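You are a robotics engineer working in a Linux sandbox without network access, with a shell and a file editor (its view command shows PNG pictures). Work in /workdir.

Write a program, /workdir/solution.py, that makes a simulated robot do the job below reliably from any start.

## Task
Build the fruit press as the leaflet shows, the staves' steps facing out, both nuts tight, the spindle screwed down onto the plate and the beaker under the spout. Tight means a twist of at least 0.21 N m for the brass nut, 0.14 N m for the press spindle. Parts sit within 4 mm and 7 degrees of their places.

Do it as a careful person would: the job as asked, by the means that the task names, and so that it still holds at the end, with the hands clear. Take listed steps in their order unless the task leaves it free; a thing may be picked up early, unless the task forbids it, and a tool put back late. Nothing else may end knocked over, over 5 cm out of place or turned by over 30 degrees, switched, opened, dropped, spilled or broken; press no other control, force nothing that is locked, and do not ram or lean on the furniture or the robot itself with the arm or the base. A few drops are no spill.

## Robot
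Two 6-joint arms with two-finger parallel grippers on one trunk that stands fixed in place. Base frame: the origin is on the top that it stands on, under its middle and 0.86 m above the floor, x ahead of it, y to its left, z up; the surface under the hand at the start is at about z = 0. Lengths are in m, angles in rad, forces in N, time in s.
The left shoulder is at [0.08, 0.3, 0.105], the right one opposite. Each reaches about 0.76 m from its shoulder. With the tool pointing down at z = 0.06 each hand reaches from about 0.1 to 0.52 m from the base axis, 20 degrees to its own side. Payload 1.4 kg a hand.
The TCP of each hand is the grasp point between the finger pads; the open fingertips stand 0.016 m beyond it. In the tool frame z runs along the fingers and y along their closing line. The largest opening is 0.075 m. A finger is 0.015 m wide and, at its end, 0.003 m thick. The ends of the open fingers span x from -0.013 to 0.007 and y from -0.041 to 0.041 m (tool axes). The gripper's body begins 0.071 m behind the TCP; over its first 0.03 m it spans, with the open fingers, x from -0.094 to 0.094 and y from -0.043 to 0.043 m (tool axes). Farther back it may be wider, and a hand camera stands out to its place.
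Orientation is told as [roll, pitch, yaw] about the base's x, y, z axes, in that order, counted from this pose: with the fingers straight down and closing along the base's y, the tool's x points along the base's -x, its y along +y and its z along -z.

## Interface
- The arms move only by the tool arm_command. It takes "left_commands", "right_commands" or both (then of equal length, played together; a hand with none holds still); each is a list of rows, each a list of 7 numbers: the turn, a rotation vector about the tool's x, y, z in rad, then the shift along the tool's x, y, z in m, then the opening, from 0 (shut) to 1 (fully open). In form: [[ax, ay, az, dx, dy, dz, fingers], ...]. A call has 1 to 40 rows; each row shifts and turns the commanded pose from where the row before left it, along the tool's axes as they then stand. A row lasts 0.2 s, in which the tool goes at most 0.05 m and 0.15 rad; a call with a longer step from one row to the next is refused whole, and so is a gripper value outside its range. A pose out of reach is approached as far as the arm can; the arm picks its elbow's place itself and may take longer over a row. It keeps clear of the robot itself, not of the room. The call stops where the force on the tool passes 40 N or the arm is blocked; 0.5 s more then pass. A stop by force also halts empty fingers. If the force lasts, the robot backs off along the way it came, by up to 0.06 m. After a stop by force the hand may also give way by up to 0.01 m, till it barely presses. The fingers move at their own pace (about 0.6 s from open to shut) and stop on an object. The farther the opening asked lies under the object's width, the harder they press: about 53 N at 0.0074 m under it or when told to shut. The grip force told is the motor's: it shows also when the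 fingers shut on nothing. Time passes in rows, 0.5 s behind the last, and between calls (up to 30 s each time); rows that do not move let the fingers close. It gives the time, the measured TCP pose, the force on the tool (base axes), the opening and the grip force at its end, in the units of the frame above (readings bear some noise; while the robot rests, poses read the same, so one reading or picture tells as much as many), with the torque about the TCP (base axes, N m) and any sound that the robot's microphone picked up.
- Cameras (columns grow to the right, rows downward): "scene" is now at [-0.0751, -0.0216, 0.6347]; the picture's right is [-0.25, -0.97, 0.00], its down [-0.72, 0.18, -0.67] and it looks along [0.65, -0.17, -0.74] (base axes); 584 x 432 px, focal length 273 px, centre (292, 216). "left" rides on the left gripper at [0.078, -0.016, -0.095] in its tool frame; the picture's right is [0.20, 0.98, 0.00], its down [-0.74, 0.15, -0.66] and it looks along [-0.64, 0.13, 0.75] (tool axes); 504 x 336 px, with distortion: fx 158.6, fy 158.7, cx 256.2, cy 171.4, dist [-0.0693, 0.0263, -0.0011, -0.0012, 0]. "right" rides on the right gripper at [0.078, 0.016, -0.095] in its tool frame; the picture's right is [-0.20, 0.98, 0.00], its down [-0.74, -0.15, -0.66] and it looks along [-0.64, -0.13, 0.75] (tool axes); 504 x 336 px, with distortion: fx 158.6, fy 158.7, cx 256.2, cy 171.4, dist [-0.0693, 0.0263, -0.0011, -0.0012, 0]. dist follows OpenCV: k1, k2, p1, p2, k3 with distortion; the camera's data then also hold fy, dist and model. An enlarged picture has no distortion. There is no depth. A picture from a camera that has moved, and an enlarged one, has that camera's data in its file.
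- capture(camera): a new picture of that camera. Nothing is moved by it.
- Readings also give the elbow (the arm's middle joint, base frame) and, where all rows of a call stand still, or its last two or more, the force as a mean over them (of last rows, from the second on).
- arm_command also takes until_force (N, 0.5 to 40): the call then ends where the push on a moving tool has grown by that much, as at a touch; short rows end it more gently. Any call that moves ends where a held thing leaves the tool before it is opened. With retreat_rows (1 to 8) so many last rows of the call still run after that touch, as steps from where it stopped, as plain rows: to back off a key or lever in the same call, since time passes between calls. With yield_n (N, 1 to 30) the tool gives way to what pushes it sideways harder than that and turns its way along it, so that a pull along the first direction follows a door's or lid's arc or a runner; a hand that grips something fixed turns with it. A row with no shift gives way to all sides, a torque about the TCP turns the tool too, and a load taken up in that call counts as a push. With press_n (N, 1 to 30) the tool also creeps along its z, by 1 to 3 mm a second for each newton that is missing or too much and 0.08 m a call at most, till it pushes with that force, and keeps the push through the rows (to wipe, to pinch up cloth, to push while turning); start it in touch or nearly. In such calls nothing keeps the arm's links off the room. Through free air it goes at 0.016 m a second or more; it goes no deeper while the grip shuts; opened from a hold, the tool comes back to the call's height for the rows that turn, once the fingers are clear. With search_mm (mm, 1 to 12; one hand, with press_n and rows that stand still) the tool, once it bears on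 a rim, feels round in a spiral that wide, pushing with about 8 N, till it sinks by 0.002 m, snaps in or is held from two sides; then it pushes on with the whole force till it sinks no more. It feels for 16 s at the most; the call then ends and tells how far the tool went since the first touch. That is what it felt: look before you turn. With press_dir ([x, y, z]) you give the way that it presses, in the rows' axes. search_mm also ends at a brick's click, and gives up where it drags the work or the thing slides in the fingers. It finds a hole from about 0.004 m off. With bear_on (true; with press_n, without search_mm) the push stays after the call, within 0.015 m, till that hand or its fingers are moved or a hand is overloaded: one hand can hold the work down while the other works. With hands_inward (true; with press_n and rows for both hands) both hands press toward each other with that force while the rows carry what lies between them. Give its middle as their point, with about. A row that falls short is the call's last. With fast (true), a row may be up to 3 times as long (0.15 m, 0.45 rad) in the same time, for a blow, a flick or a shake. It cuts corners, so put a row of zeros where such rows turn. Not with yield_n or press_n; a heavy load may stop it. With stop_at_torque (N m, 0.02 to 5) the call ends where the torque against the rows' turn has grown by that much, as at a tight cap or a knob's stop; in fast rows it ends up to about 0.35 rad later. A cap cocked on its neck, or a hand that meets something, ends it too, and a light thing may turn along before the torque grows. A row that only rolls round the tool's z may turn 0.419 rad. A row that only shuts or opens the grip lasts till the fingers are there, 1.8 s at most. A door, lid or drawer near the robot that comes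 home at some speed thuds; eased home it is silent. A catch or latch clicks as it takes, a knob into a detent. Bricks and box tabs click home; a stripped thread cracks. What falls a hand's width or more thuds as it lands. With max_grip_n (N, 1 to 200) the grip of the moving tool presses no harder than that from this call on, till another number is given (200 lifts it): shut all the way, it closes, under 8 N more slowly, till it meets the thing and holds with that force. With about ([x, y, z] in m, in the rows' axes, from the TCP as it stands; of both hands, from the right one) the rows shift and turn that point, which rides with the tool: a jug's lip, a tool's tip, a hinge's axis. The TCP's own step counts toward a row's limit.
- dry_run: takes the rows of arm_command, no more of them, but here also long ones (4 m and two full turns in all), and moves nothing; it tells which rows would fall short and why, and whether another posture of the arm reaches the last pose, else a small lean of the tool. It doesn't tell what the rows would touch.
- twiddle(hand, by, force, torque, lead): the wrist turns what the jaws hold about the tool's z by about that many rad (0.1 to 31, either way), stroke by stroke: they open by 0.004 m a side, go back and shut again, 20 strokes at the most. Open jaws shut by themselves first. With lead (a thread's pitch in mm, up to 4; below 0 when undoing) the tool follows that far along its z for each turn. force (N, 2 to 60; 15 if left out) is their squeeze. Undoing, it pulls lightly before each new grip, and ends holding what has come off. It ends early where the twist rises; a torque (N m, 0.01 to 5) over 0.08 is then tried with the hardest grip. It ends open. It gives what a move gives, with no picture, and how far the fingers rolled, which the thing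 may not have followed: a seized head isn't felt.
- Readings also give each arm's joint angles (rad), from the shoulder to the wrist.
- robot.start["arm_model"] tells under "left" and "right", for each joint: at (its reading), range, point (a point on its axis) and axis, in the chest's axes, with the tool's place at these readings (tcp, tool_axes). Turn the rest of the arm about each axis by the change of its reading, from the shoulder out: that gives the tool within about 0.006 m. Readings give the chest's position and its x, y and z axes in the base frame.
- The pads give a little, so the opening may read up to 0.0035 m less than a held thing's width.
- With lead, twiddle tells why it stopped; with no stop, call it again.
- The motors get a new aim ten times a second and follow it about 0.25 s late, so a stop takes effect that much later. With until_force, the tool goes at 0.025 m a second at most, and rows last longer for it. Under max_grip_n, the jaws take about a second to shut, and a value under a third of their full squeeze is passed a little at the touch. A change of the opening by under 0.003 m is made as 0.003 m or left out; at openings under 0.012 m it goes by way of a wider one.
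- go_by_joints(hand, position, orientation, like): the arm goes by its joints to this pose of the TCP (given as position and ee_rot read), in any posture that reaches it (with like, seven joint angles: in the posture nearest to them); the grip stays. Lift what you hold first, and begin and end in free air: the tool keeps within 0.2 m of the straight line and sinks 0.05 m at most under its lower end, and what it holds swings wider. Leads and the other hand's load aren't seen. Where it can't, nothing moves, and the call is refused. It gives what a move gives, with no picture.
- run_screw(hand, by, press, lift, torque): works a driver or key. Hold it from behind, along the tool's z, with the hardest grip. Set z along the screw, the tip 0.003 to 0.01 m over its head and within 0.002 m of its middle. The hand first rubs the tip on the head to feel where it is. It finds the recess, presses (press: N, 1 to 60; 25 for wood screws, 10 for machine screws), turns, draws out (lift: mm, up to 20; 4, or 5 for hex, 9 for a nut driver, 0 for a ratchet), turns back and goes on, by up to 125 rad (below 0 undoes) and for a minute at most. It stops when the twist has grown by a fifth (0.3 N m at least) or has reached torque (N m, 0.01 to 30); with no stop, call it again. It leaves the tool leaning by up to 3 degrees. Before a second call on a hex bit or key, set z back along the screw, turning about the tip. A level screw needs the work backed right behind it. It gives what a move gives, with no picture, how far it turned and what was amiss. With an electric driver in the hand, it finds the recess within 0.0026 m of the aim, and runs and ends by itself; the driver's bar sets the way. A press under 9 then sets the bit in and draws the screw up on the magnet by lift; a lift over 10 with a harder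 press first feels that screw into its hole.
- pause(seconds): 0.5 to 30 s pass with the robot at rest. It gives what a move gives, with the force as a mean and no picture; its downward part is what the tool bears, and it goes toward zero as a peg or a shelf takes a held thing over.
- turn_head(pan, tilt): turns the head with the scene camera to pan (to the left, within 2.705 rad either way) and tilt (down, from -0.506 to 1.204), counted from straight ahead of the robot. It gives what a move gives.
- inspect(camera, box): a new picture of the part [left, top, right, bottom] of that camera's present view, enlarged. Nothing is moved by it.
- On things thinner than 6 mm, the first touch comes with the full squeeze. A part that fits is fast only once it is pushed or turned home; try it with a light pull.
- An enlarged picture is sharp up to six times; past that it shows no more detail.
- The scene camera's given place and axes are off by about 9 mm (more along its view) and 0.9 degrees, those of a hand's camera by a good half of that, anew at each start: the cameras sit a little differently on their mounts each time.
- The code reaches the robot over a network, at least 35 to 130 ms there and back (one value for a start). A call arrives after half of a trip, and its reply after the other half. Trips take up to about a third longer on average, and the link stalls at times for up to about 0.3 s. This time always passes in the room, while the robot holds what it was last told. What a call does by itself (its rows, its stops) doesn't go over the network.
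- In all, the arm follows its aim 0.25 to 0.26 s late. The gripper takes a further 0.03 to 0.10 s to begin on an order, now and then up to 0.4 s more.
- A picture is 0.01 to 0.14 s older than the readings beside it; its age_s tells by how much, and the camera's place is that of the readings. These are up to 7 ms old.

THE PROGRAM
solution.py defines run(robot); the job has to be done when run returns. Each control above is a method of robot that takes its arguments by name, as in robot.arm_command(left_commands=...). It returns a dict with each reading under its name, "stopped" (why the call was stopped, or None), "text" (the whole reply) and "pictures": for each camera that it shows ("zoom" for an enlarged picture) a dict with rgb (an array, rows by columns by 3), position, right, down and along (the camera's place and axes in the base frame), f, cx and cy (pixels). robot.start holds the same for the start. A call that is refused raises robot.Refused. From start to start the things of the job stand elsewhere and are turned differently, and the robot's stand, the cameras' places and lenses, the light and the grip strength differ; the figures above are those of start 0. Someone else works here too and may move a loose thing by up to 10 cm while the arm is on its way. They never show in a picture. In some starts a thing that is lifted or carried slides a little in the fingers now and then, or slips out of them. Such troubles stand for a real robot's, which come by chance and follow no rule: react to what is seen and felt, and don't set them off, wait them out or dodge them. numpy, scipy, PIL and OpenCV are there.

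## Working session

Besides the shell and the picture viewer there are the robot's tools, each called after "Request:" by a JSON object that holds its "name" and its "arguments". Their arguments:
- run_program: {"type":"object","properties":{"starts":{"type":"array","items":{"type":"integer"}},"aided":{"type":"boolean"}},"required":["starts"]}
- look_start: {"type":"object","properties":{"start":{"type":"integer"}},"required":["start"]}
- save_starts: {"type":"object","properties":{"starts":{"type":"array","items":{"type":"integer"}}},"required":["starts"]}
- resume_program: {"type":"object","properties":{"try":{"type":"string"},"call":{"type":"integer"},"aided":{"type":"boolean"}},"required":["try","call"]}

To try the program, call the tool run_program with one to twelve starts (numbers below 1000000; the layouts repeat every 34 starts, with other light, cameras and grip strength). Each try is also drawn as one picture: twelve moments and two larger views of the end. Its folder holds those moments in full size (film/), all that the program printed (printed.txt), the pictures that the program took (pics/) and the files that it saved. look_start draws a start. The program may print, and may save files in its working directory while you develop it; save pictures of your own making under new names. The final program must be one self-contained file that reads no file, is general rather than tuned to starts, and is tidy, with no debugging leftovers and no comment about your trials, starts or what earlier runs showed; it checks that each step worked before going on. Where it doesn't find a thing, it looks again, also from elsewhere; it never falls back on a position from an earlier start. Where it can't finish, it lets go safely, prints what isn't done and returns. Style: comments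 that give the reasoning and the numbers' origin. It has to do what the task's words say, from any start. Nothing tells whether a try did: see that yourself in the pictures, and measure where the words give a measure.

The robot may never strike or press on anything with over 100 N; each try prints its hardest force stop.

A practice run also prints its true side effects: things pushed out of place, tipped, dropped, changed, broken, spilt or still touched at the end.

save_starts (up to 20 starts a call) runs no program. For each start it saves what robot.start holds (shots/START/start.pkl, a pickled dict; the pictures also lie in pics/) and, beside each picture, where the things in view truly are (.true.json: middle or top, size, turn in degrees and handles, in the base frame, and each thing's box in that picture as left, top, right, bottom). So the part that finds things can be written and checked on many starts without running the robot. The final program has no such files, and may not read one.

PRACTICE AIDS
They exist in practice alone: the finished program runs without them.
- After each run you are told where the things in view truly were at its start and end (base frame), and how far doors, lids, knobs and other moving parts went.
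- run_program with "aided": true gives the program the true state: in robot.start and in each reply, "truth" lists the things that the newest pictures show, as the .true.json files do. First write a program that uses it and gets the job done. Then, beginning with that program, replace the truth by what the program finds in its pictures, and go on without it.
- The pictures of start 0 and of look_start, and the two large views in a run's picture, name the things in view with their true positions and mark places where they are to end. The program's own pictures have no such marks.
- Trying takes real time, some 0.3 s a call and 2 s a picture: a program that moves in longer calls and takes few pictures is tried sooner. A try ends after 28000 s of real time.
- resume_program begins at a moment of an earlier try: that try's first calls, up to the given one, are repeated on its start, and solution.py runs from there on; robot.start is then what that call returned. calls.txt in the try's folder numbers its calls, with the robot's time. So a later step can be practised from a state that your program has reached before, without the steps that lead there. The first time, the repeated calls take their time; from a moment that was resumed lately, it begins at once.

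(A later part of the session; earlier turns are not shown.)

```bash
cd /workdir; cat src/f_bench.py src/h_eyes.py
```

```text
# ---------------------------------------------------------------- finding the things

# The ways in which a part can rest: which of its directions points down, and after how many
# degrees about the upright it looks the same again (0: always). The spindle leans on knob and tip.
UPRIGHT = (0, 0, -1)
RESTS = {"stave": [(UPRIGHT, 360), ((1, 0, 0), 360), ((-1, 0, 0), 360), ((0, 1, 0), 360), ((0, -1, 0), 360)],
         "hoop": [(UPRIGHT, 180)],
         "sieve": [(UPRIGHT, 0), ((1, 0, 0), 360)],
         "plate": [(UPRIGHT, 0), ((0.67, 0, 0.74), 360)],
         "beam": [(UPRIGHT, 180), ((1, 0, 0), 360)],
         "nut": [(UPRIGHT, 0), ((1, 0, 0), 360), ((0, 0, 1), 0)],
         "spindle": [((*polar(0.968, roll), -0.25), 360) for roll in (0, 30)] + [((0, 0, 1), 60)],
         "beaker": [(UPRIGHT, 0), ((1, 0, 0), 360)]}
USUAL_RESTS = {"nut": 2, "spindle": 3}
# An outline that lies on its thing has an edge under 0.5 to 0.9 of its length, a misplaced one under 0.3.
SEEN, WELL_SEEN = 0.35, 0.58
# Clutter is easily taken for the outlines of these, so they have to show a further sign.
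SIGNS = {"nut": View.brass, "spindle": View.thread, "stave": View.wood}
LEANS = np.array([(0, 0)] + [polar(np.tan(a * DEG), d) for a in (4, 8, 12, 16, 21, 27) for d in range(0, 360, 20)])


def level(turn_degrees, shift_mm):
    """The spread of a thing that stands flat on something known."""
    return spread((0, 0, turn_degrees), (shift_mm, shift_mm, 0))


def resting(down):
    """The turn that makes this direction of a part point down."""
    down = unit(np.array(down, float))
    return pose(turn(unit(np.cross(down, -UP) + [1e-9, 0, 0]) * np.arccos(-down[2])))


def sign(thing, view, poses):
    return SIGNS[thing.name](view, poses) if thing.name in SIGNS else np.ones(len(poses))


def likeness(thing, views):
    """1 where any of the views shows the thing's sign at least half clearly, down to 0 where none does."""
    return min(2 * max(sign(thing, view, (inv(view.camera.pose) @ thing.pose)[None])[0] for view in views), 1)


class Bench:
    """The things on the bench and the cameras that see them."""

    def __init__(self, robot):
        self.robot, self.belief = robot, Belief()
        belief = self.belief
        self.arms = {hand: Arm(belief, hand, robot.start) for hand in SIDE}
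        self.head = Frame(belief, None, camera_pose(robot.start["pictures"]["scene"]), np.zeros(6))
        self.cameras = {"scene": self.head, **{hand: arm.camera for hand, arm in self.arms.items()}}
        self.stand = Thing(belief, "stand", stand_shape())
        self.mats = [Thing(belief, "mat", mat_shape(side), 1, 2.5) for side in SIDE]
        stave, nut = stave_shape(), nut_shape()
        self.staves = [Thing(belief, "stave", stave) for _ in range(10)]
        self.hoop = Thing(belief, "hoop", hoop_shape(), 2)
        self.sieve = Thing(belief, "sieve", sieve_shape(), ROUND)
        self.plate = Thing(belief, "plate", plate_shape(), ROUND)
        self.beam = Thing(belief, "beam", beam_shape(), 2)
        self.nuts = [Thing(belief, "nut", nut, ROUND, 1.3) for _ in range(2)]
        self.spindle = Thing(belief, "spindle", spindle_shape(), 6, 1.5)
        self.beaker = Thing(belief, "beaker", beaker_shape(), ROUND)
        self.parts = [*self.staves, self.hoop, self.sieve, self.plate, self.beam, self.beaker, self.spindle, *self.nuts]
        self.fixed = [self.stand, *self.mats]
        self.surroundings, self.trunk = surroundings_shape(), trunk_shape()

    def scenery(self):
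        return [(self.surroundings, self.mats[0].pose)] * self.mats[0].found + [(self.trunk, np.eye(4))]

    def heights(self):
        """A map of what things can rest on, in squares of 2 mm from x = 0 and y = -0.8 m on."""
        top = np.zeros((800, 400), np.float32)
        layers = [(apply(thing.pose, solid.corners), solid) for thing in self.fixed + self.parts
                  if thing.found and (thing in self.fixed or thing.parent in self.fixed) for solid in thing.shape.solids]
        for corners, solid in sorted(layers, key=lambda layer: layer[0][:, 2].max()):
            outline = cv2.convexHull(np.rint((corners[:, :2] + [0, 0.8]) / (2 * MM)).astype(np.int32))
            cv2.drawContours(top, [outline], 0, float(corners[:, 2].max()), 2 if solid.bore > 0.02 else -1)
        return lambda p: top[np.rint(p[..., 1] / (2 * MM) + 400).astype(int).clip(0, 799),
                             np.rint(p[..., 0] / (2 * MM)).astype(int).clip(0, 399)]

    @staticmethod
    def settled(thing, poses, height_at):
        """The poses let down onto what is under them, leaning so that their middle lies lowest."""
        middle = thing.shape.middle()
        low = thing.shape.edges[thing.shape.edges[:, 6] == 0, :3] - middle
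        low = low[np.argsort(low @ poses[0, 2, :3], kind="stable")[:len(low) // 4]]
        low = low[::1 + len(low) // 30] @ np.swapaxes(poses[:, :3, :3], 1, 2)
        centres = poses[:, :3, :] @ np.r_[middle, 1]
        ground = height_at(low + centres[:, None])
        needed = ((ground - low[..., 2])[..., None] - low[..., :2] @ LEANS.T).max(1)
        lean = LEANS[(needed + 0.002 * norm(LEANS, axis=1)).argmin(1)] * (np.ptp(ground, axis=1) > MM)[:, None]
        centres[:, 2] = needed.min(1)
        return pose(turn(np.c_[lean[:, 1], -lean[:, 0], 0 * lean[:, 0]]) @ poses[:, :3, :3], centres) @ shift(*-middle)

    def in_sight(self, points, eyes, ignored):
        """For each eye, which of the points no solid hides."""
        seen = np.ones((len(eyes), len(points)), bool)
        for shape, T in [solid for frame in self.belief.frames if frame not in ignored for solid in frame.solids()]:
            local = apply(inv(T), points)
            seen &= [~shape.hides(local, eye) for eye in apply(inv(T), eyes)]
        return seen

    def open_to(self, view, thing, places):
        """The places that nothing hides. Where other brass or the mash shows, a nut could not be told."""
        eye = view.camera.pose[:3, 3]
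        for part, height, radius in [(self.beam, BUSH_HEIGHT, 22), (self.sieve, MASH_HEIGHT, 48),
                                     *((nut, 8, 16) for nut in self.nuts)]:
            if thing in self.nuts and part.found:
                decoy = Balls(np.r_[apply(part.pose, UP * height * MM), radius * MM][None])
                places = places[~decoy.hides(2 * places - eye, eye)]
        return places[self.in_sight(places, [eye], [part for part in self.parts if part.parent is thing])[0]]

    def candidates(self, thing, views, rests, area, step, height_at, yaws=None):
        """The poses in the area at which the views show most of the thing's outline."""
        middle, radius, low, high = thing.shape.middle(), thing.shape.radius(), area.min(0), area.max(0)
        grid = np.mgrid[low[0]:high[0]:step, low[1]:high[1]:step, 0:1].reshape(3, -1).T
        grid[:, 2] = height_at(grid)
        grid = grid[clearance(np.c_[grid + 0.02 * UP, 0 * grid[:, 0]][:, None], self.scenery(), MM) > -0.03]
        scored = []
        for down, period in rests:
            lying = resting(down) @ shift(*-middle)
            places = grid - UP * min(apply(lying, solid.corners)[:, 2].min() for solid in thing.shape.solids)
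            count = int(period * DEG * radius / (1.5 * step)) + 1
            for view in views:
                back = inv(view.camera.pose)
                here = self.open_to(view, thing, places[view.holds(apply(back, places))])
                for yaw in (np.arange(count) * period * DEG / count if yaws is None else yaws) if len(here) else ():
                    turned = rot_z(yaw) @ lying
                    poses = pose(back[:3, :3] @ turned[:3, :3], apply(back, here + turned[:3, 3]))
                    poses = poses[sign(thing, view, poses) > 0.35]
                    if len(poses):
                        central = pose(poses[0, :3, :3], poses[:, :3, 3].mean(0))
                        outline = Outline(view, thing.shape, central, [(thing.shape, central)], 0, whole=True)
                        poses = poses[np.argsort(-outline.scores(poses, 0.7 * step, 17))[:len(poses) // 12 + 20]]
                        score = outline.scores(poses, 0.7 * step) * sign(thing, view, poses)
                        scored += [(score[i], view.camera.pose @ poses[i]) for i in np.argsort(-score)[:40]]
        best = []
        for _, T in sorted(scored, key=lambda pair: -pair[0])[:600]:
            if len(best) < 8 and all(abs(apply(T, thing.shape.corners()) - apply(B, thing.shape.corners())).max()
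                                     > 0.6 * radius for B in best):
                best.append(T)
        return best

    def best_fit(self, thing, views, guesses, faith=1.0):
        """Keep the guess, a pose with its spread, that fits best; gives how well."""
        before, best = self.belief.saved(), (0.0, self.belief.saved())
        for T, sigma in guesses:
            thing.put(None, T, np.zeros(6))
            thing.loosen(sigma, pivot=apply(T, thing.shape.middle()))
            support, length = self.belief.fit(views, [thing], faith).get(thing, (0, 0))
            if thing in self.staves:
                support = min(support, 1.2 * self.belief.weakest(views, thing))
            score = support * length / (length + 5) * likeness(thing, views)
            if score > best[0] and self.has_room(thing):
                best = score, self.belief.saved()
            self.belief.restore(before)
        thing.found = best[0] > SEEN
        self.belief.restore(best[1] if thing.found else before)
        return best[0]

    def has_room(self, thing):
        """False where it would lie inside another thing, or is that thing itself."""
        points = apply(thing.pose, thing.shape.edges[:, :3] * 0.9 + 0.1 * thing.shape.middle())
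        others = [(other.shape, other.pose) for other in self.fixed + self.parts if other.found and other is not thing]
        gaps = clearance(np.c_[points, 0 * points[:, 0]][:, None], others + self.scenery(), MM)
        return np.mean(gaps < -0.4 * MM) < 0.4 and np.mean(gaps < -2.5 * MM) < 0.1 and not any(
            other.found and other is not thing and norm(other.corners().mean(0) - points.mean(0)) < 0.013
            for other in self.parts if other.name == thing.name)

    def guesses(self, thing, views, rests, area):
        """The best candidates, each let down onto what is under it, with its spread."""
        height_at, rng = self.heights(), self.belief.rng
        step, middle = np.clip(thing.shape.radius() / 10, 3 * MM, 5 * MM), thing.shape.middle()
        guesses = []
        for T in self.candidates(thing, views, rests, area, step, height_at)[:8 if thing.name in SIGNS else 4]:
            T = T @ shift(*middle)
            view = max(views, key=lambda v: -norm(v.pixels((inv(v.camera.pose) @ T)[:3, 3]) - v.size / 2))
            back = inv(view.camera.pose)
            for sigma, slack in ((spread((0, 0, 6), 5), 2 * MM), (spread((0, 0, 2), 1.5), MM)):
                level = nudged(T, rng.normal(size=(250, 6)) * sigma)
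                poses = back @ self.settled(thing, level @ shift(*-middle), height_at)
                outline = Outline(view, thing.shape, poses[0], [(thing.shape, poses[0])], 0, whole=True)
                score = outline.scores(poses, slack) * (0.3 + sign(thing, view, poses)).clip(0, 1)
                T = level[score.argmax()]
            rest = view.camera.pose @ poses[score.argmax()]
            flat = abs(rest[2, :3] - T[2, :3]).max() < 0.01 and thing is not self.spindle
            guesses.append((rest, spread((2, 2, 4), (3, 3, 1)) if flat else spread(8, (5, 5, 3))))
        return guesses

    def search(self, thing, views, area, hints=()):
        """Find a part that rests anywhere among the points of the area, or sticks near one of the hinted poses.
        The odd ways of lying are easily mistaken, so they are only thought of after a fall."""
        before, rests = self.belief.saved(), RESTS[thing.name]
        guesses = [(T, spread((3, 3, 8), (2, 2, 5))) for T in hints]
        for some in (rests[:USUAL_RESTS.get(thing.name, 1)], rests):
            self.belief.restore(before)
            thing.found = False
            guesses += self.guesses(thing, views, some, area)
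            score = self.best_fit(thing, views, guesses)
            if not thing.fell and (score > WELL_SEEN or thing not in self.staves):
                break
        return score

    def find_stand(self, view):
        self.stand.found = False
        guesses = self.candidates(self.stand, [view], [(UPRIGHT, 0)], np.array([(0.2, -0.35), (0.6, 0.35)]), 7 * MM,
                                  lambda p: 0, np.arange(-40, 41, 5) * DEG)
        return self.best_fit(self.stand, [view], [(T, level(4, 30)) for T in guesses[:3]], 0.005) > SEEN

    def find_mats(self, views):
        """The mats lie side by side with the stand between them; the staves stand between rails."""
        stand, (left, right), fit = self.stand, self.mats, self.belief.fit
        fit(views, [stand], 0.02)
        left.put(stand, shift(0.05, 0.272), spread((0, 0, 2), (25, 6, 0)), stand.pose[:3, :3])
        left.hand_to(None)
        for i, stave in enumerate(self.staves):
            stave.put(left, shift((i // 5 - 0.5) * 0.067, (2 - i % 5) * 0.052, MAT_TOP * MM), level(1, 0.6))
        for faith in (0.001, 0.02):
            fit(views, [left, *self.staves], faith)
        right.put(left, shift(0, -0.544), level(0.3, 6))
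        self.beam.put(right, shift(0.0335, 0, 0.022), level(0.5, 1))
        self.hoop.put(left, shift(-0.1465, 0.04, 0.02), level(2, 1.5))
        for faith in (0.001, 0.02):
            fit(views, [right, self.beam], faith)
        fit(views, [self.hoop], 0.02)
        return fit(views, [thing for thing in self.fixed + self.parts if thing.found])


# ---------------------------------------------------------------- looking

# A hand this high clears any part that lies about unseen.
OVER_ALL = 0.13


def cloud(centre, radius):
    """Points spread through a cube."""
    return centre + radius * np.array(list(itertools.product((-1, 0, 1), repeat=3)))


class Eyes(Motion):
    def __init__(self, robot):
        super().__init__(robot)
        self.lost, self.seats = [], {}

    def picture(self, name, box):
        picture = self.ask("inspect", camera=name, box=[int(v) for v in box])["pictures"]["zoom"]
        if name in self.arms:
            arm = self.arms[name]
            arm.moved_to(inverse(name, camera_pose(picture) @ inv(arm.mount)))
        return View(picture, self.cameras[name])

    def box_around(self, name, points, things, framed=True):
        """The part of a camera's picture that holds the points; None where it sees few of them."""
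        lens, camera = self.robot.start["pictures"][name], self.cameras[name].pose
        size = np.array(lens["rgb"].shape[1::-1])
        points = np.r_[points, (points + points.mean(0)) / 2]
        local = apply(inv(camera), points)
        flat = local[:, :2] / np.maximum(local[:, 2:], 0.001)
        k1, k2 = lens.get("dist", (0, 0))[:2]
        r2 = (flat ** 2).sum(1, keepdims=True)
        uv = flat * (1 + k1 * r2 + k2 * r2 ** 2) * lens["f"] + [lens["cx"], lens["cy"]]
        seen = (r2[:, 0] < 3.5) & ((uv > 0) & (uv < size)).all(1) & self.in_sight(points, [camera[:3, 3]], things)[0]
        if seen.mean() < 0.2:
            return None
        low, high = uv[r2[:, 0] < 5].min(0).clip(0, size), uv[r2[:, 0] < 5].max(0).clip(0, size)
        half = size / 2 * np.clip(((high - low + 6) / size).max(), 1 / 6, 1)
        middle = np.clip((low + high) / 2, half, size - half)
        return np.rint(np.r_[middle - half, middle + half] if framed else np.r_[low, high])

    def views_of(self, points, things, names=None):
        boxes = {name: self.box_around(name, points, things) for name in names or self.cameras}
        return [self.picture(name, box) for name, box in boxes.items() if box is not None]

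    def unsettle(self, thing, times):
        """Allow for a thing's having been pushed or rolled a little, or having slid between the fingers."""
        if isinstance(thing.parent, Arm):
            pinch = thing.parent.pose @ PINCH
            thing.loosen(times * spread((0.6, 2.5, 0.6), (1.5, 0.3, 1.5)), pinch[:3, :3], pinch[:3, 3])
        else:
            thing.loosen(times * (level(1, 3) if thing in self.fixed else spread((1, 1, 2), (2.5, 2.5, 1))))
        if thing is self.spindle and not thing.parent:
            thing.loosen(times * spread((0, 0, 6), 0), thing.pose[:3, :3])

    def shows(self, thing, views, fits, trust=0.5):
        """How well it fits; the less of it is in view, the more that is taken on trust.
        A loose nut's outline is so vague that it would fit the grain of the bench, too."""
        support, length = fits.get(thing, (0, 0))
        if length and thing in self.nuts and not thing.parent:
            support *= likeness(thing, views)
        return (support * length + trust * 20) / (length + 20)

    def trace(self, views, thing):
        """Lay a thing's outline roughly onto the views, farther afield if need be; gives how well it fits."""
        before, best = self.belief.saved(), (-1.0, None)
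        for times in (0, 1, 3):
            self.unsettle(thing, times)
            for arm in self.arms.values():
                arm.strain(min(3 * times, 4))
            support = self.shows(thing, views, self.belief.fit(views, [thing], 0.05), 0.5 - times / 6) - 0.035 * np.sqrt(times)
            if support > best[0] and (times < 3 or self.has_room(thing)):
                best = support, self.belief.saved()
            self.belief.restore(before)
            if best[0] > WELL_SEEN:
                break
        self.belief.restore(best[1])
        return best[0]

    def confirm(self, views, wanted, others=()):
        """Fit the things to the views. Gives those of the wanted that are not where they should be;
        if there are any, nothing is learnt."""
        before = self.belief.saved()
        missing = [thing for thing in wanted if self.trace(views, thing) < SEEN]
        if missing:
            self.belief.restore(before)
        else:
            self.belief.fit(views, [*wanted, *others])
        return missing

    def watch(self, wanted, points, names=None):
        """Look closely at the points, to place the wanted things and their neighbours exactly."""
        middle = points.mean(0)
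        others = [thing for thing in self.belief.frames if isinstance(thing, Thing) and thing.found
                  and thing not in wanted and thing.roughness < 2
                  and norm(thing.corners().mean(0) - middle) < thing.shape.radius() + 0.05]
        missing = self.confirm(self.views_of(points, wanted, names), wanted, others)
        if missing:
            wider = np.concatenate([points] + [thing.corners() for thing in missing])
            missing = self.confirm(self.views_of(middle + 1.3 * (wider - middle), wanted), wanted, others)
        if missing:
            self.lost += missing
            raise Trouble("the %s is not where it should be" % missing[0].name)

    def lookouts(self, arm, point, near, far, margin, slant=1.0):
        """Clear postures in which the hand's camera sees the point beyond its fingertips."""
        rng, count = self.belief.rng, 2500
        heading, roll = rng.uniform(-np.pi, np.pi, (2, count))
        eyes = (shift(*point) @ rot_z(heading) @ rot_y(rng.uniform(0.1, slant, count)) @ FINGERS_DOWN @ rot_z(roll)
                @ pose(place=-UP * rng.uniform(near, far, (count, 1))) @ rot_y(rng.uniform(0.2, 0.35, count)))
        tools = eyes @ shift(*-arm.mount[:3, 3])
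        postures = arm.posture_for(tools[tools[:, 2, 3] > OVER_ALL])
        postures = postures[(freedom(postures) > 0.12) & (postures[:, 1] > PARK[1]) & (abs(postures[:, 0]) < 1.4)][:80]
        if not len(postures):
            return postures
        return postures[self.room(arm, postures, arm.width, self.obstacles(arm), margin, True) >= margin]

    def attend(self, arm, point, near=0.15, slant=1.45, other=None):
        """Bring an idle hand's camera to where it sees the point from another side than the other
        camera does, which is the head's unless given. False where there is no room for that."""
        postures = self.lookouts(arm, point, near, near + 0.12, 0.04, slant)
        if len(postures):
            eyes = (arm.frames_at(postures)[6] @ arm.mount)[:, :3, 3]
            around = [thing for thing in self.parts if norm(thing.corners().mean(0) - point) < 0.01]
            seen = self.in_sight(cloud(point, 0.015), eyes, [arm, *arm.fingers.values(), *around]).mean(1)
            across = norm(np.cross(unit(eyes - point), unit((other or self.head).pose[:3, 3] - point)), axis=1)
            effort = norm(eyes - point, axis=1) * (3 + norm(postures - arm.posture, axis=1))
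            self.travel(arm, postures[(seen ** 2 * (across + 0.1) / np.sqrt(effort)).argmax()], 0.03)
        return len(postures) > 0

    def survey(self):
        """Raise both arms out of the head's view and find the stand, the mats and the larger parts."""
        for arm in self.arms.values():
            raised = np.array([arm.posture[0], -0.2, 1.7, 1.2, np.pi / 2, 0])
            self.send(arm, self.paced(arm, [arm.posture, raised, PARK]))
        for pan, tilt in ((0.0, 0.95), (0.15, 0.85), (-0.15, 1.05)):
            self.take_in(self.ask("turn_head", pan=pan, tilt=tilt))
            picture = self.ask("capture", camera="scene")["pictures"]["scene"]
            told = camera_pose(picture)
            self.head.put(None, told, spread(1.2, (8, 8, 14)), told[:3, :3])
            if self.find_stand(View(picture, self.head)):
                break
        else:
            raise Trouble("the stand is not to be seen")
        views = self.sweep("scene", self.work_area())
        self.find_mats(views)
        for part in (self.sieve, self.plate, self.beaker):
            self.search(part, views, self.work_area())

    def work_area(self):
        return apply(self.stand.pose, cloud((-0.1, 0, 0.04), np.array([0.27, 0.47, 0.04])))

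    def sweep(self, name, points):
        """Enlarged pictures that cover the points, overlapping by about the size of a part."""
        box = self.box_around(name, points, self.belief.frames, False)
        if box is None:
            return []
        size = np.array(self.robot.start["pictures"][name]["rgb"].shape[1::-1])
        tile, overlap = (size // 4, 34) if name == "scene" else (size // 3, 45)
        counts = np.ceil((box[2:] - box[:2] - tile).clip(0) / (tile - overlap)).astype(int) + 1
        places = [(np.arange(n) - (n - 1) / 2) for n in counts]
        corners = (box[:2] + box[2:] - tile) / 2 + np.array(list(itertools.product(*places))) * (tile - overlap)
        return [self.picture(name, np.r_[corner, corner + tile]) for corner in corners.clip(0, size - tile)]

    def calibrate(self, arm):
        """Learn the errors of the arm and its camera by looking at the stand from unlike postures."""
        ring = apply(self.stand.pose, cloud((0, 0, RING_TOP * MM), np.array([0.08, 0.08, 0.03])))
        nearby = [part for part in self.parts if part.found and part.roughness == 1
                  and (inv(self.stand.pose) @ part.pose)[1, 3] * SIDE[arm.hand] > 0]
        visited, good = [PARK], 0
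        self.park(self.other(arm))
        for _ in range(12):
            margin = 0.035 if good > 1 else 0.07
            postures = self.lookouts(arm, ring.mean(0), 0.2, 0.36, margin)
            if not len(postures):
                continue
            novelty = cdist(postures * [2, 2, 2, 1.5, 1.5, 0.8], np.array(visited) * [2, 2, 2, 1.5, 1.5, 0.8])
            visited.append(postures[(novelty.min(1) - 0.35 * novelty[:, -1]).argmax()])
            arm.opening = (0.02, 0.05)[good % 2]
            self.travel(arm, visited[-1], margin)
            if not self.confirm(self.views_of(cloud(ring.mean(0), 0.09) if good < 2 else ring, self.belief.frames,
                                              [arm.hand]), [self.stand]):
                good += 1
                if good < 6:
                    things, points = nearby, np.concatenate([part.corners() for part in nearby])
                else:
                    things, points = list(arm.fingers.values()), cloud(arm.pose[:3, 3], 0.03)
                self.confirm(self.views_of(points, things, [arm.hand]), [], things)
                if good == 7:
                    return
        raise Trouble("the %s hand's camera does not make out the stand" % arm.hand)

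    def review(self, wanted, hints=()):
        """See that what is loose still lies where it did, and find again what does not."""
        known = [thing for thing in [self.stand, *self.parts]
                 if thing.found and thing not in self.seats and not isinstance(thing.parent, Arm)]
        views = self.views_of(np.concatenate([thing.corners() for thing in known]), self.belief.frames, ["scene"])
        before = self.belief.saved()
        fits = self.belief.fit(views, known)
        self.belief.restore(before)
        missing = self.lost + wanted[:not any(thing.found for thing in wanted)]
        for thing in known:
            if thing not in missing and self.shows(thing, views, fits) < SEEN:
                closer = self.views_of(cloud(thing.corners().mean(0), thing.shape.radius()), [thing], ["scene"])
                missing += self.confirm(closer, [thing])
        if missing:
            self.find(list(dict.fromkeys(missing)), hints)
        self.lost = []
        if not any(thing.found for thing in wanted):
            wanted[0].fell = True
            raise Trouble("the %s is nowhere to be seen" % wanted[0].name)

    def nearest_arm(self, point):
        return min((arm for arm in self.arms.values() if not arm.held), key=lambda arm: norm(shoulder(arm.hand) - point))

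    def find(self, things, hints=(), looks=25):
        """Look for the things where they last were, then with the head's camera and then, place by
        place, with the hands' cameras. What is part of the press moves with the stand."""
        for arm in self.arms.values():
            self.park(arm)
        if self.stand in things and self.confirm(self.views_of(self.stand.corners(), self.belief.frames), [self.stand]):
            if not self.find_stand(View(self.ask("capture", camera="scene")["pictures"]["scene"], self.head)):
                raise Trouble("the stand is not to be seen")
            self.watch([self.stand], self.stand.corners())
        last = {thing: (thing if thing.pose[:3, 3].any() else self.mats[thing is not self.beaker]).corners().mean(0)
                for thing in things if thing in self.parts and thing not in self.seats}
        for thing in last:
            thing.found = thing.found and self.examine(thing, [thing.pose])
        holder = [self.mats[1].pose @ shift(HOLDER[0] * MM, HOLDER[1] * MM, MAT_TOP * MM) @ rot_z(a * DEG)
                  for a in (0, 20, 40)]
        hints = {thing: [*hints, *holder * (thing is self.spindle)] for thing in last}
        stops = list(apply(self.mats[0].pose, np.mgrid[-0.21:0.04:3j, -0.72:0.18:8j, 0.02:1].reshape(3, -1).T))
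        area, name = self.work_area(), "scene"
        for _ in range(looks):
            views = self.sweep(name, area) if not all(thing.found for thing in last) else []
            for thing in [t for t in last if not t.found and views and self.search(t, views, area, hints[t]) > SEEN]:
                thing.found = self.examine(thing, hints[thing])
            missing = [place for thing, place in last.items() if not thing.found]
            if not missing or not stops:
                return
            stop = stops.pop(cdist(stops, missing).min(1).argmin())
            arm = self.nearest_arm(stop)
            self.park(self.other(arm))
            self.attend(arm, stop, 0.22, 0.7)
            area, name = cloud(stop, np.array([0.09, 0.09, 0.01])), arm.hand

    def examine(self, thing, hints):
        """Make sure of a find, and of the way it lies, by looking at it closely from two sides."""
        point, radius = thing.corners().mean(0), thing.shape.radius()
        arm = self.nearest_arm(point)
        self.park(self.other(arm))
        self.attend(arm, point, 0.2, 0.7)
        views = self.views_of(cloud(point, radius), [thing], ["scene", arm.hand])
        if not views or self.search(thing, views, cloud(point, 0.025), hints) < (SEEN if thing.roughness > 1 else 0.45):
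            return False
        self.attend(arm, point, 0.2, 1.0, arm.camera)
        return not self.confirm(self.views_of(thing.corners(), [thing], [arm.hand]), [thing])
```

```bash
cd /workdir; sed -n 1,85p src/d_view.py; cat tools/mock.py
```

```text
# ---------------------------------------------------------------- pictures

def camera_pose(picture):
    u, _, v = np.linalg.svd(np.array([picture["right"], picture["down"], picture["along"]]).T)
    return pose(u @ v, picture["position"])


def sample(image, uv):
    return cv2.remap(image, uv.astype(np.float32), None, cv2.INTER_LINEAR, borderMode=cv2.BORDER_REPLICATE)


class View:
    """A picture without distortion, and the edges in it."""

    def __init__(self, picture, camera):
        self.camera = camera
        self.rgb = np.asarray(picture["rgb"], np.uint8)
        self.f = float(picture["f"])
        self.centre = float(picture["cx"]) - 0.5, float(picture["cy"]) - 0.5
        self.size = np.array(self.rgb.shape[1::-1])
        self.maps = {}

    def smooth(self):
        return cv2.GaussianBlur(np.float32(self.rgb), (0, 0), 0.6)

    def pixels(self, points):
        """Pixels of points given in the camera's axes."""
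        scale = self.f / np.maximum(points[..., 2], 0.01)
        return np.stack([points[..., k] * scale + self.centre[k] for k in (0, 1)], -1)

    def holds(self, points, border=4):
        uv = self.pixels(points)
        return (points[..., 2] > 0.02) & ((uv > border) & (uv < self.size - 1 - border)).all(-1)

    def crossings(self, uv, normal, reach, ripple):
        """Offsets and strengths (0 to 1) of the edges that cross each point's normal."""
        steps = np.arange(-reach - 1, reach + 1.01, 0.5)
        line = uv[:, None] + steps[:, None] * normal[:, None]
        # Three samples, each a third of a ripple from the next, average it out.
        along = normal[:, None, ::-1] * [1, -1] * np.maximum(ripple / 3, 1.5)[:, None, None]
        left, middle, right = (sample(self.smooth, line + k * along) for k in (-1, 0, 1))
        profile = (left + middle + right) / 3
        slope = norm(profile[:, 2:] - profile[:, :-2], axis=2)
        a, b, c = slope[:, :-2], slope[:, 1:-1], slope[:, 2:]
        # An edge counts only where it runs roughly the model's way.
        lengthwise = norm(right - left, axis=2)[:, 2:-2] / 3 * (ripple[:, None] == 0)
        peak = (b > a) & (b >= c) & (lengthwise < 0.5 * b + 1.5)
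        offset = steps[2:-2] + 0.25 * (a - c) / np.minimum(a - 2 * b + c, -1e-6) * peak
        contrast = b / (profile[:, 2:-2].mean(2) + 40)
        strength = np.clip((contrast - 0.02) / 0.08, 0, 1) * peak
        # The cameras' sharpening leaves a faint echo beside each strong edge.
        return offset, strength * (b > 0.45 * cv2.dilate(b, np.ones((1, 13), np.uint8)))

    def agreement(self, level):
        """For twelve directions: how clearly such an edge lies near, in the picture halved level times."""
        if level not in self.maps:
            small = np.float32(self.rgb)
            for _ in range(level):
                small = cv2.pyrDown(small)
            soft = cv2.GaussianBlur(small, (0, 0), 0.5 if level else 0.8)
            gx, gy = (cv2.Scharr(soft, cv2.CV_32F, *d) / 32 for d in ((1, 0), (0, 1)))
            xx, xy, yy = (gx * gx).sum(2), (gx * gy).sum(2), (gy * gy).sum(2)
            slope, block = np.sqrt(xx + yy), np.ones((3, 3), np.uint8)
            ridge = (slope / (cv2.dilate(slope, block) + 1e-6)) ** 2
            strength = np.clip((slope / (soft.mean(2) + 40) - 0.015) / 0.08, 0, 1) * ridge
            angle = np.arctan2(2 * xy, xx - yy)
            maps = [strength * np.exp(5 * (np.cos(angle - np.float32(k * np.pi / 6)) - 1)) for k in range(12)]
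            maps = np.array([cv2.GaussianBlur(cv2.dilate(m, block), (0, 0), 0.9) for m in maps])
            # Clutter has edges of all directions, and should not count for any.
            self.maps[level] = np.rint(127 * (maps - maps.mean(0))).astype(np.int8)
        return self.maps[level]

    def round_about(self, image, middles, radius):
        """Twelve samples of the image on a circle round each of the middles."""
        across = unit(np.cross(middles, [0, 1, 0]))[:, None]
        x, y = polar(radius, np.arange(12)[:, None] * 30)
        return sample(image, self.pixels(middles[:, None] + x * across + y * np.cross(unit(middles)[:, None], across)))

    def brass(self, poses):
        """From 0 to 1, how clearly a patch of brass as large as a nut lies at each pose. Wood and mats
        fill most of any picture, and both lack the brass's excess of green over the mean of red and blue."""
        if "brass" not in self.maps:
            r, g, b = np.moveaxis(np.log(cv2.GaussianBlur(np.float32(self.rgb), (0, 0), 1.2) + 8), 2, 0)
            excess = 2 * g - r - b
"""Runs solution.py against a crude stand-in to catch plain errors (pictures are blank; fits are faked)."""
import sys,os,pickle,types,numpy as np,time
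os.makedirs('/tmp/mock',exist_ok=True);os.chdir('/tmp/mock');os.system('rm -f /tmp/mock/*')
S={};exec(compile(open('/workdir/solution.py').read(),'/workdir/solution.py','exec'),S);globals().update({k:v for k,v in S.items() if k[:2]!='__'})
k=int(sys.argv[1])
sys.path.insert(0,'/workdir/tools');import t1
B,V,d=t1.survey(k,False);wide=t1.pic([f for f in sorted(t1.glob.glob(d+'/pics/*.png')) if '/000_' not in f][0])
class R:
    class Refused(Exception): pass
    def __init__(s):
        s.start=pickle.load(open(f'/workdir/shots/{k}/start.pkl','rb'));s.T={h:read_pose(s.start,h) for h in SIDE};s.w={h:.075 for h in SIDE};s.t=0
    def reply(s):
        r=dict(s.start,text='',time=s.t,pictures={})
        for h,T in s.T.items():
            q=inverse(h,T);r.update({h+'_position':T[:3,3],h+'_ee_rot':Rotation.from_matrix((T@FINGERS_DOWN)[:3,:3]).as_euler('xyz'),h+'_joint angles':np.insert(q,2,0),h+'_width':s.w[h],h+'_mean force':[0,0,0]})
        return r
    def arm_command(s,**o):
        for h in SIDE:
            rows=o.get(h+'_commands',[]);assert len(rows)<=40
            for r in rows:
                assert norm(r[:3])<=.15 and norm(r[3:6])<=.05 and 0<=r[6]<=1,r
                s.T[h]=s.T[h]@pose(turn(r[:3]),r[3:6]);s.w[h]=r[6]*.075 or s.least;s.t+=.2
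                if joint_room(inverse(h,s.T[h]))<0: print('LIMIT',inverse(h,s.T[h]))
        s.t+=.5;return s.reply()
    def pause(s,**o): return s.reply()
    turn_head=dry_run=pause
    def capture(s,**o): return dict(pictures=dict(scene=wide))
    def inspect(s,camera,box):
        if camera=='scene': p=wide
        else:
            p=dict(s.start['pictures'][camera]);C=s.T[camera]@inv(read_pose(s.start,camera))@camera_pose(p);p.update(position=C[:3,3],right=C[:3,0],down=C[:3,1],along=C[:3,2])
        H,W=p['rgb'].shape[:2];assert 0<=box[0]<box[2]<=W and 0<=box[1]<box[3]<=H,box;z=W/(box[2]-box[0]);im=np.zeros((H,W,3),'f4')
        p=dict(p,f=p['f']*z,cx=(p['cx']-box[0])*z,cy=(p['cy']-box[1])*z)
        if camera=='scene':
            u,v=np.meshgrid(np.arange(W),np.arange(H));X=np.stack([(u-p['cx']+.5)/p['f'],(v-p['cy']+.5)/p['f'],0*u+1],-1)
            for w in V: im=np.where(w.holds(X,1)[...,None],sample(w.smooth,w.pixels(X)),im)
        return dict(pictures=dict(zoom=dict(p,rgb=im)))
S['Eyes'].confirm=lambda *a,**k:[]
_ex=S['Eyes'].examine
def ex(j,t,h):
    T=t.pose;_ex(j,t,h);t.put(None,T,spread(0,0));return True
S['Eyes'].examine=ex
S['Job'].sits=lambda j,t,seat:t.found and norm((inv(j.stand.pose@seat)@t.pose)[:3,3])<.035
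def shut(j,arm,thing,width,force=0):
    j.robot._r.least=width-.001;j.send(arm,[0.0])
S['Hands'].shut=shut
_t=S['Screws'].tighten
S['Screws'].tighten=lambda j,a,t,s:(_t(j,a,t,.1),True)[1]
_s=S['Screws'].start_thread
def st(j,a,g):
    try: _s(j,a,g)
    except Trouble as e: assert 'catch' in str(e),e
    j.settle(a,j.stand.pose@shift(z=THREADS[a.held.name].length-.003)@g@inv(a.held.value),PINCH,.001)
S['Screws'].start_thread=st
t0=time.time();S['_run'](S['_Robot'](R()));print(time.time()-t0)
```

```bash
cd /workdir; cat tools/dev.py; cat exp/full.py; cat tools/t14.py; grep -n -i "go_by_joints" -r runs/011_start*/calls.txt | head -3; grep -rn "go_by_joints" exp/*.py | head -5
```

```text
# ---- practice only: logging, overlays, saved states
import pickle as _pk, time as _time, os as _o
np.set_printoptions(precision=1, suppress=True, linewidth=220)
cv2.setNumThreads(1)
U = np.array([1 / DEG] * 3 + [1000] * 3)
_T0 = _time.time()
_J = []
def note(*a):
    j = _J[0]
    with open('log.txt', 'a') as f: print('%d %.0f/%.0f/%.0f' % (j.robot.calls, j.reply['time'], _time.time() - _T0, _time.process_time()), *a, file=f)
def overlay(B, v, things):
    im = cv2.convertScaleAbs(v.rgb[..., ::-1], alpha=1.1)
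    for o, _, t in B.belief.sights([v], things, 0):
        for u in np.rint(o.uv).astype(int): im[u[1], u[0]] = (0, 0, 255) if t.name != 'stand' else (255, 0, 255)
    return im
def state_of(j):
    F = j.belief.frames
    def enc(v):
        if isinstance(v, Frame): return ('F', F.index(v))
        if isinstance(v, list): return ('L', [enc(x) for x in v])
        if isinstance(v, dict): return ('D', [(enc(k), enc(x)) for k, x in v.items()])
        return ('V', v)
    keep = 'down barred slack value parent found fell readings torques width aim opening held seat'.split()
    return dict(P=j.belief.P.copy(), calls=j.robot.calls, frames=[{k: enc(getattr(f, k)) for k in keep if hasattr(f, k)} for f in F],
                job={k: enc(getattr(j, k)) for k in ('lost', 'seats', 'tight') if hasattr(j, k)})
def set_state(j, s):
    F = j.belief.frames
    def dec(v): return F[v[1]] if v[0] == 'F' else [dec(x) for x in v[1]] if v[0] == 'L' else {dec(k): dec(x) for k, x in v[1]} if v[0] == 'D' else v[1]
    j.belief.P = s['P'].copy()
    for f, d in zip(F, s['frames']):
        for k, v in d.items(): setattr(f, k, dec(v))
    for k, v in s['job'].items(): setattr(j, k, dec(v))
def mark(name):
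    _pk.dump(state_of(j), open('state_%d.pkl' % j.robot.calls, 'wb'))
def wrap(cls, name):
    def deco(f):
        old = getattr(cls, name); setattr(cls, name, lambda self, *a, **k: f(old, self, *a, **k))
    return deco
@wrap(Eyes, 'picture')
def _(old, self, name, box):
    v = old(self, name, box); v.call, v.name = self.robot.calls, name
    return v
@wrap(Belief, 'fit')
def _(old, self, views, things, *a, **k):
    self.last = old(self, views, things, *a, **k)
    return self.last
@wrap(Eyes, 'confirm')
def _(old, self, views, wanted, others=(), **k):
    if not _J: return old(self, views, wanted, others, **k)
    cam = views[-1].camera if views else self.head
    T = [inv(cam.pose) @ t.pose for t in wanted]
    if views and KEEP_LOOKS:
        s = state_of(self); F = self.belief.frames
        s.update(views=[(v.call, v.name) for v in views], wanted=[F.index(t) for t in wanted], others=[F.index(t) for t in others])
        _pk.dump(s, open('look_%04d.pkl' % views[-1].call, 'wb'))
    r = old(self, views, wanted, others, **k)
    note('look', ''.join(v.name[0] for v in views), 'MISSING' if r else '', ' '.join('%s %.2f/%d' % (t.name, *s) for t, s in self.belief.last.items() if t in wanted),
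         '|', ' '.join('%.2f' % s[0] for t, s in self.belief.last.items() if t not in wanted), *[gap(cam.pose @ A, t.pose) * U for A, t in zip(T, wanted)])
    if views and OVERLAYS:
        ims = [overlay(self, v, [*wanted, *others]) for v in views]; h = max(i.shape[0] for i in ims)
        cv2.imwrite('o_%04d.jpg' % views[-1].call, np.hstack([np.pad(i, ((0, h - i.shape[0]), (0, 0), (0, 0))) for i in ims]), [1, 93])
    return r
@wrap(Motion, 'send')
def _(old, self, arm, aims, **o):
    q0 = arm.readings; r = ''
    try: return old(self, arm, aims, **o)
    except Stopped as e: r = str(e)[:300]; raise
    finally:
        R = self.reply; h = arm.hand
        extra = [l for l in R['text'].split('\n') if not l.startswith(('time', 'left_', 'right_', 'chest', 'head')) and 'joints allow' not in l]
        if _J:
            import sys; f = sys._getframe(2); who = f.f_code.co_name + '<' + f.f_back.f_code.co_name
            p = (inv(self.stand.pose) @ (arm.held.pose if arm.held else arm.pose @ PINCH))[:3, 3]
            note(' ', h[0], who, len(aims), {k: (np.round(v, 2).tolist()) for k, v in o.items() if k != 'press_dir'} or '', 'at', p * 1e3, 'lead', gap(forward(h, arm.readings), arm.aim) * U, 'F', R[h + '_force'], 'M', R[h + '_wrist_torque'], 'w %.1f' % (arm.width * 1e3), R[h + '_gripper_force'], r, ' '.join(extra)[:300] if not r else '')
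            with open('sends.txt', 'a') as f: print(self.robot.calls, SIDE[h], int(bool(arm.held)), *np.r_[q0, arm.readings, inverse(h, arm.aim), R[h + '_wrist_torque'], R[h + '_force']].round(5), file=f)
@wrap(Motion, 'slide')
def _(old, self, arm, tool, point=np.eye(4), *a, **k):
    old(self, arm, tool, point, *a, **k); note('     miss', self.miss(arm, tool, point) * U)
@wrap(Motion, 'sink')
def _(old, self, arm, *a):
    r = old(self, arm, *a); note('   SINK', np.r_[a[0][2, 3], a[2:]] * 1e3, 'behind %.1f' % (r * 1e3)); return r
@wrap(Planner, 'plan')
def _(old, self, things, places):
    t, m = old(self, things, places); z = m.grip.tool[:3, 2]
    note('PLAN', t.name, self.parts.index(t), m.arm.hand, 'score %.2f' % m.score, 'home' if m.home else 'spot %s' % (m.place[-1][:3, 3] * 1e3), 'w %.0f tilt %.0f' % (m.grip.width * 1e3, np.arccos(-z[2]) / DEG), (m.grip.tool @ PINCH)[:3, 3] * 1e3)
    return t, m
@wrap(Hands, 'watch_joint')
def _(old, self, arm, point, slip):
    old(self, arm, point, slip); t = arm.held; T = inv(self.stand.pose @ self.goal) @ t.pose @ point
    note('JOINT', slip, t.name, np.r_[T[:2, 2], yaw_of(T), T[:3, 3]] * U, 'pinch', (inv(t.value) @ PINCH)[:3, 3] * 1e3)
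@wrap(Job, 'install')
def _(old, self, things, seat, *a):
    for t in things:
        if t in self.seats and np.allclose(self.seats[t], seat, atol=0.005): return t
    self.goal = seat; t0 = _time.time(); _N.clear(); t = old(self, things, seat, *a); T = inv(seat) @ t.value
    note('SEAT', t.name, np.r_[T[:2, 2], yaw_of(T), T[:3, 3]] * U); print(t.name[:2] * (t.name != 'stave') + ''.join(_N).replace('.', '').replace('P', '') + str(_N.count('.')), end=' '); mark(t.name); return t
_N = []
def _count(cls, name, letter):
    wrap(cls, name)(lambda old, self, *a, **k: (_N.append(letter), old(self, *a, **k))[1])
_count(Hands, 'pick', 'P'); _count(Hands, 'set_down', 'D'); _count(Hands, 'watch_joint', '.'); _count(Eyes, 'find', 'F')
@wrap(Trouble, '__init__')
def _(old, self, *a):
    old(self, *a)
    if _J: note('TROUBLE', *a); _N.append('!'); _pk.dump(state_of(_J[0]), open('trouble_%d.pkl' % _J[0].robot.calls, 'wb'))
@wrap(Screws, 'tighten')
def _(old, self, arm, thing, span):
    mark('snug ' + thing.name); slide, T0, rec = self.slide, arm.pose, []
    def spy(*a):
        slide(*a); R = self.reply; h = arm.hand
        rec.append('%.1f:%.2f' % (-yaw_of(arm.pose @ inv(T0)) / DEG, (R[h + '_wrist_torque'] + np.cross((arm.pose - thing.pose)[:3, 3], R[h + '_force']))[2]))
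    self.slide = spy
    try: return old(self, arm, thing, span)
    finally: del self.slide; note('TIGHTEN', thing.name, *rec); print('T' + rec[-1] if rec else '', end=' ')
@wrap(Screws, 'longest_stroke')
def _(old, self, *a):
    r = old(self, *a); note('STROKE', r[0].hand, r[2] / DEG, np.arccos(-r[1].tool[2, 2]) / DEG); return r
@wrap(Bench, 'search')
def _(old, self, t, views, *a):
    r = old(self, t, views, *a)
    if _J: note('SEARCH', t.name, len(views), '%.2f' % r, t.pose[:3, 3] * 1e3, 'lean %.0f' % (lean_of(t.pose) / DEG))
    return r
@wrap(Job, '__init__')
def _(old, self, robot):
    now = robot.start
    if RESUME and now['time'] > 1: robot.start = _pk.load(open(_o.path.dirname(RESUME) + '/start.pkl', 'rb'))
    old(self, robot); _pk.dump(robot.start, open('start.pkl', 'wb')); _J[:] = [self]
    if RESUME and now['time'] > 1:
        s = _pk.load(open(RESUME, 'rb')); set_state(self, s); robot.calls = s['calls']; self.take_in(now); self.prepare = lambda: None
@wrap(Job, 'prepare')
def _(old, self): old(self); mark('prepared')
@wrap(Screws, 'screw_down')
def _(old, self, t, seat):
    if t not in self.tight: old(self, t, seat)
_count(Job, 'take_again', 'A')

for _n in 'fit_staves fit_hoop fit_nuts fit_spindle'.split():
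    @wrap(Job, _n)
    def _(old, self):
        try: old(self)
        except Trouble as e: print('FAIL', e); self.withdraw()
_full = run
def run(robot):
    _full(robot); mark('end')
from off import *
KS=[0,1,2,3,4,5,6,7,8,10,11,12,13,14,15]
def setup(k):
    j=Job(start(k));th=truth(k);T={t['name'].split()[1]:t for t in th};z=spread(0,0)
    P=lambda n:shift(*T[n]['centre'][:2],T[n]['foot_top_z'][0])@rot_z((T[n]['yaw']+90)*DEG)
    for a in j.arms.values(): a.moved_to(PARK)
    sv=np.unique([t['centre'] for t in th if t['name']=='oak stave'],axis=0);L=shift(*sv.mean(0)[:2])@rot_z((T['stave']['yaw']+90)*DEG)
    j.mats[0].put(None,L,z);j.mats[1].put(None,P('beam')@shift(-.0335,0,-.022),z);j.stand.put(None,P('stand')@shift(.0425),z)
    for n in 'hoop sieve plate beam beaker'.split(): getattr(j,n).put(None,P(n),z)
    for i,s in enumerate(j.staves): s.put(None,L@shift((i//5-.5)*.067,(2-i%5)*.052,.012),z)
    return j
def build(j):
    for t,T in [(s,slot_pose(i)) for i,s in enumerate(j.staves)]+[(j.hoop,HOOP_SEAT),(j.sieve,SIEVE_SEAT),(j.plate,PLATE_SEAT)]: t.put(j.stand,T,spread(0,0))
f=lambda e:''.join('.123456789#'[int(np.ceil(x*10))] for x in e)
if __name__=='__main__':
  for k in KS:
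    j=setup(k);build(j);print(k,j.stand.pose[:2,3]*1e3,round(yaw_of(j.stand.pose)/DEG),j.beam.pose[:2,3]*1e3)
    tl=range(10,70,10)
    G=[grips((0,y,9),(90,),tl,40,28.4) for y in(-50,-28,28)]+[grips((0,0,26),(h,),tl,40,24) for h in range(0,180,15)]
    for n,T,h in(('rack',j.beam.pose,.025),('seat',j.stand.pose@BEAM_SEAT,.045)):
        o=[]
        for a in j.arms.values():
            E=[j.ease(a,j.beam,from_above(T,h)[None],g,SPARE)[0].max(0) for g in G];o.append(' '.join(map(f,E[:3]+[np.max(E[3:],0)])))
        print('  ',n,' | '.join(o))
runs/011_start0/calls.txt:47:47 57.7 s go_by_joints
runs/011_start1/calls.txt:46:46 60.5 s go_by_joints
runs/011_start1/calls.txt:517:517 513.6 s go_by_joints
```

```bash
cd /workdir; sed -n 85,125p src/d_view.py; grep -n -B3 -A6 "go_by_joints" runs/011_start0/*.py | head -40; ls runs/011_start0 | grep -v -E "^(o_|look_|state_)" | head; diff -rq src /tmp/src_015
```

```text
            excess = 2 * g - r - b
            self.maps["brass"] = np.clip((excess - np.median(excess) - 0.1) / 0.3, 0, 1) * (r > g - 0.15)
        inner, outer = (self.round_about(self.maps["brass"], poses[:, :3] @ (0, 0, 8 * MM, 1), radius).mean(1)
                        for radius in (8 * MM, 21 * MM))
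        return np.clip(2 * inner - 3 * outer, 0, 1)

    def wood(self, poses):
        """From 0 to 1, how much of a stave at each pose is redder than blue, unlike the mats and the ring."""
        line = poses[:, None, :3, 3] + poses[:, None, :3, 2] * np.linspace(4, 58, 6)[:, None] * MM
        colours = sample(self.smooth, self.pixels(line))
        return (colours[..., 0] > 1.1 * colours[..., 2]).mean(1) ** 2

    def thread(self, poses):
        """From 0 to 1, how clearly stripes of the spindle's pitch run along its shaft at each pose, with
        a dark knob at their end. Two lines are read, since the pixels of a straight edge can stripe one."""
        if "grey" not in self.maps:
            self.maps["grey"] = np.log(self.rgb.mean(2, np.float32) + 15)
        grey = self.maps["grey"]
        knob = poses[:, :3] @ np.array([(*polar(17 * MM, 45 * k), (76, 88)[k % 2] * MM, 1) for k in range(8)]).T
        ground = np.sort(self.round_about(grey, knob.mean(2), 36 * MM))[:, 8:9]
        score = ((ground - sample(grey, self.pixels(knob.swapaxes(1, 2)))) / 0.25 - 0.4).clip(0, 1).mean(1)
        dark = score.copy()
        for aside in (-1.6 * MM, 1.6 * MM):
            some = np.flatnonzero(score >= min(0.3, score.max()))
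            tips, axes = poses[some, None, :3, 3], poses[some, None, :3, 2]
            line = tips + axes * np.arange(8, 62, SPINDLE_PITCH / 6)[:, None] * MM + aside * unit(np.cross(tips, axes))
            slopes = np.tanh(np.diff(sample(grey, self.pixels(line.astype(np.float32)))) / 0.1)
            echo = (slopes[:, 6:] * slopes[:, :-6]).mean(1) - slopes.mean(1) ** 2
            score[some] = np.minimum(score[some], dark[some] * (2 * echo / (slopes.var(1) + 0.1)).clip(0))
        return score

    def match(self, points, along, slack):
        """Agreement with edge points that run along these ways and may be off by slack pixels; 0 outside.
        For speed, x, y and z come first in both arrays."""
        level = int(np.clip(np.rint(np.log2(slack / 2)), 0, 4))
        maps, flat = self.agreement(level), points[:2] / np.maximum(points[2], 0.01)
        du, dv = along[:2] - flat * along[2]
        k = (np.arctan2(dv, du) * (12 / np.pi) + 18.5).astype(np.int32) % 12
        u, v = (np.rint((flat[i] * self.f + self.centre[i]) / 2 ** level).astype(np.int32) for i in (0, 1))
        _, rows, columns = maps.shape
        inside = (u >= 0) & (u < columns) & (v >= 0) & (v < rows)
1311-    def anchor(self, arm):
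1312-        """Rows are relative, and after a stop the command is only roughly known: set it outright."""
1313-        T = read_pose(self.reply, arm.hand)
1314:        self.take_in(self.robot.go_by_joints(hand=arm.hand, position=list(self.reply[arm.hand + "_position"]),
1315-                                             orientation=list(self.reply[arm.hand + "_ee_rot"]),
1316-                                             like=list(self.reply[arm.hand + "_joint angles"])))
1317-        arm.aim, arm.adrift = T, False
1318-
1319-    def follow(self, arm, corners):
1320-        """Go straight in joint space from corner to corner, easing in and out of each."""
calls.txt
film
film.png
log.txt
pics
printed.txt
sends.txt
solution.py
start.pkl
```

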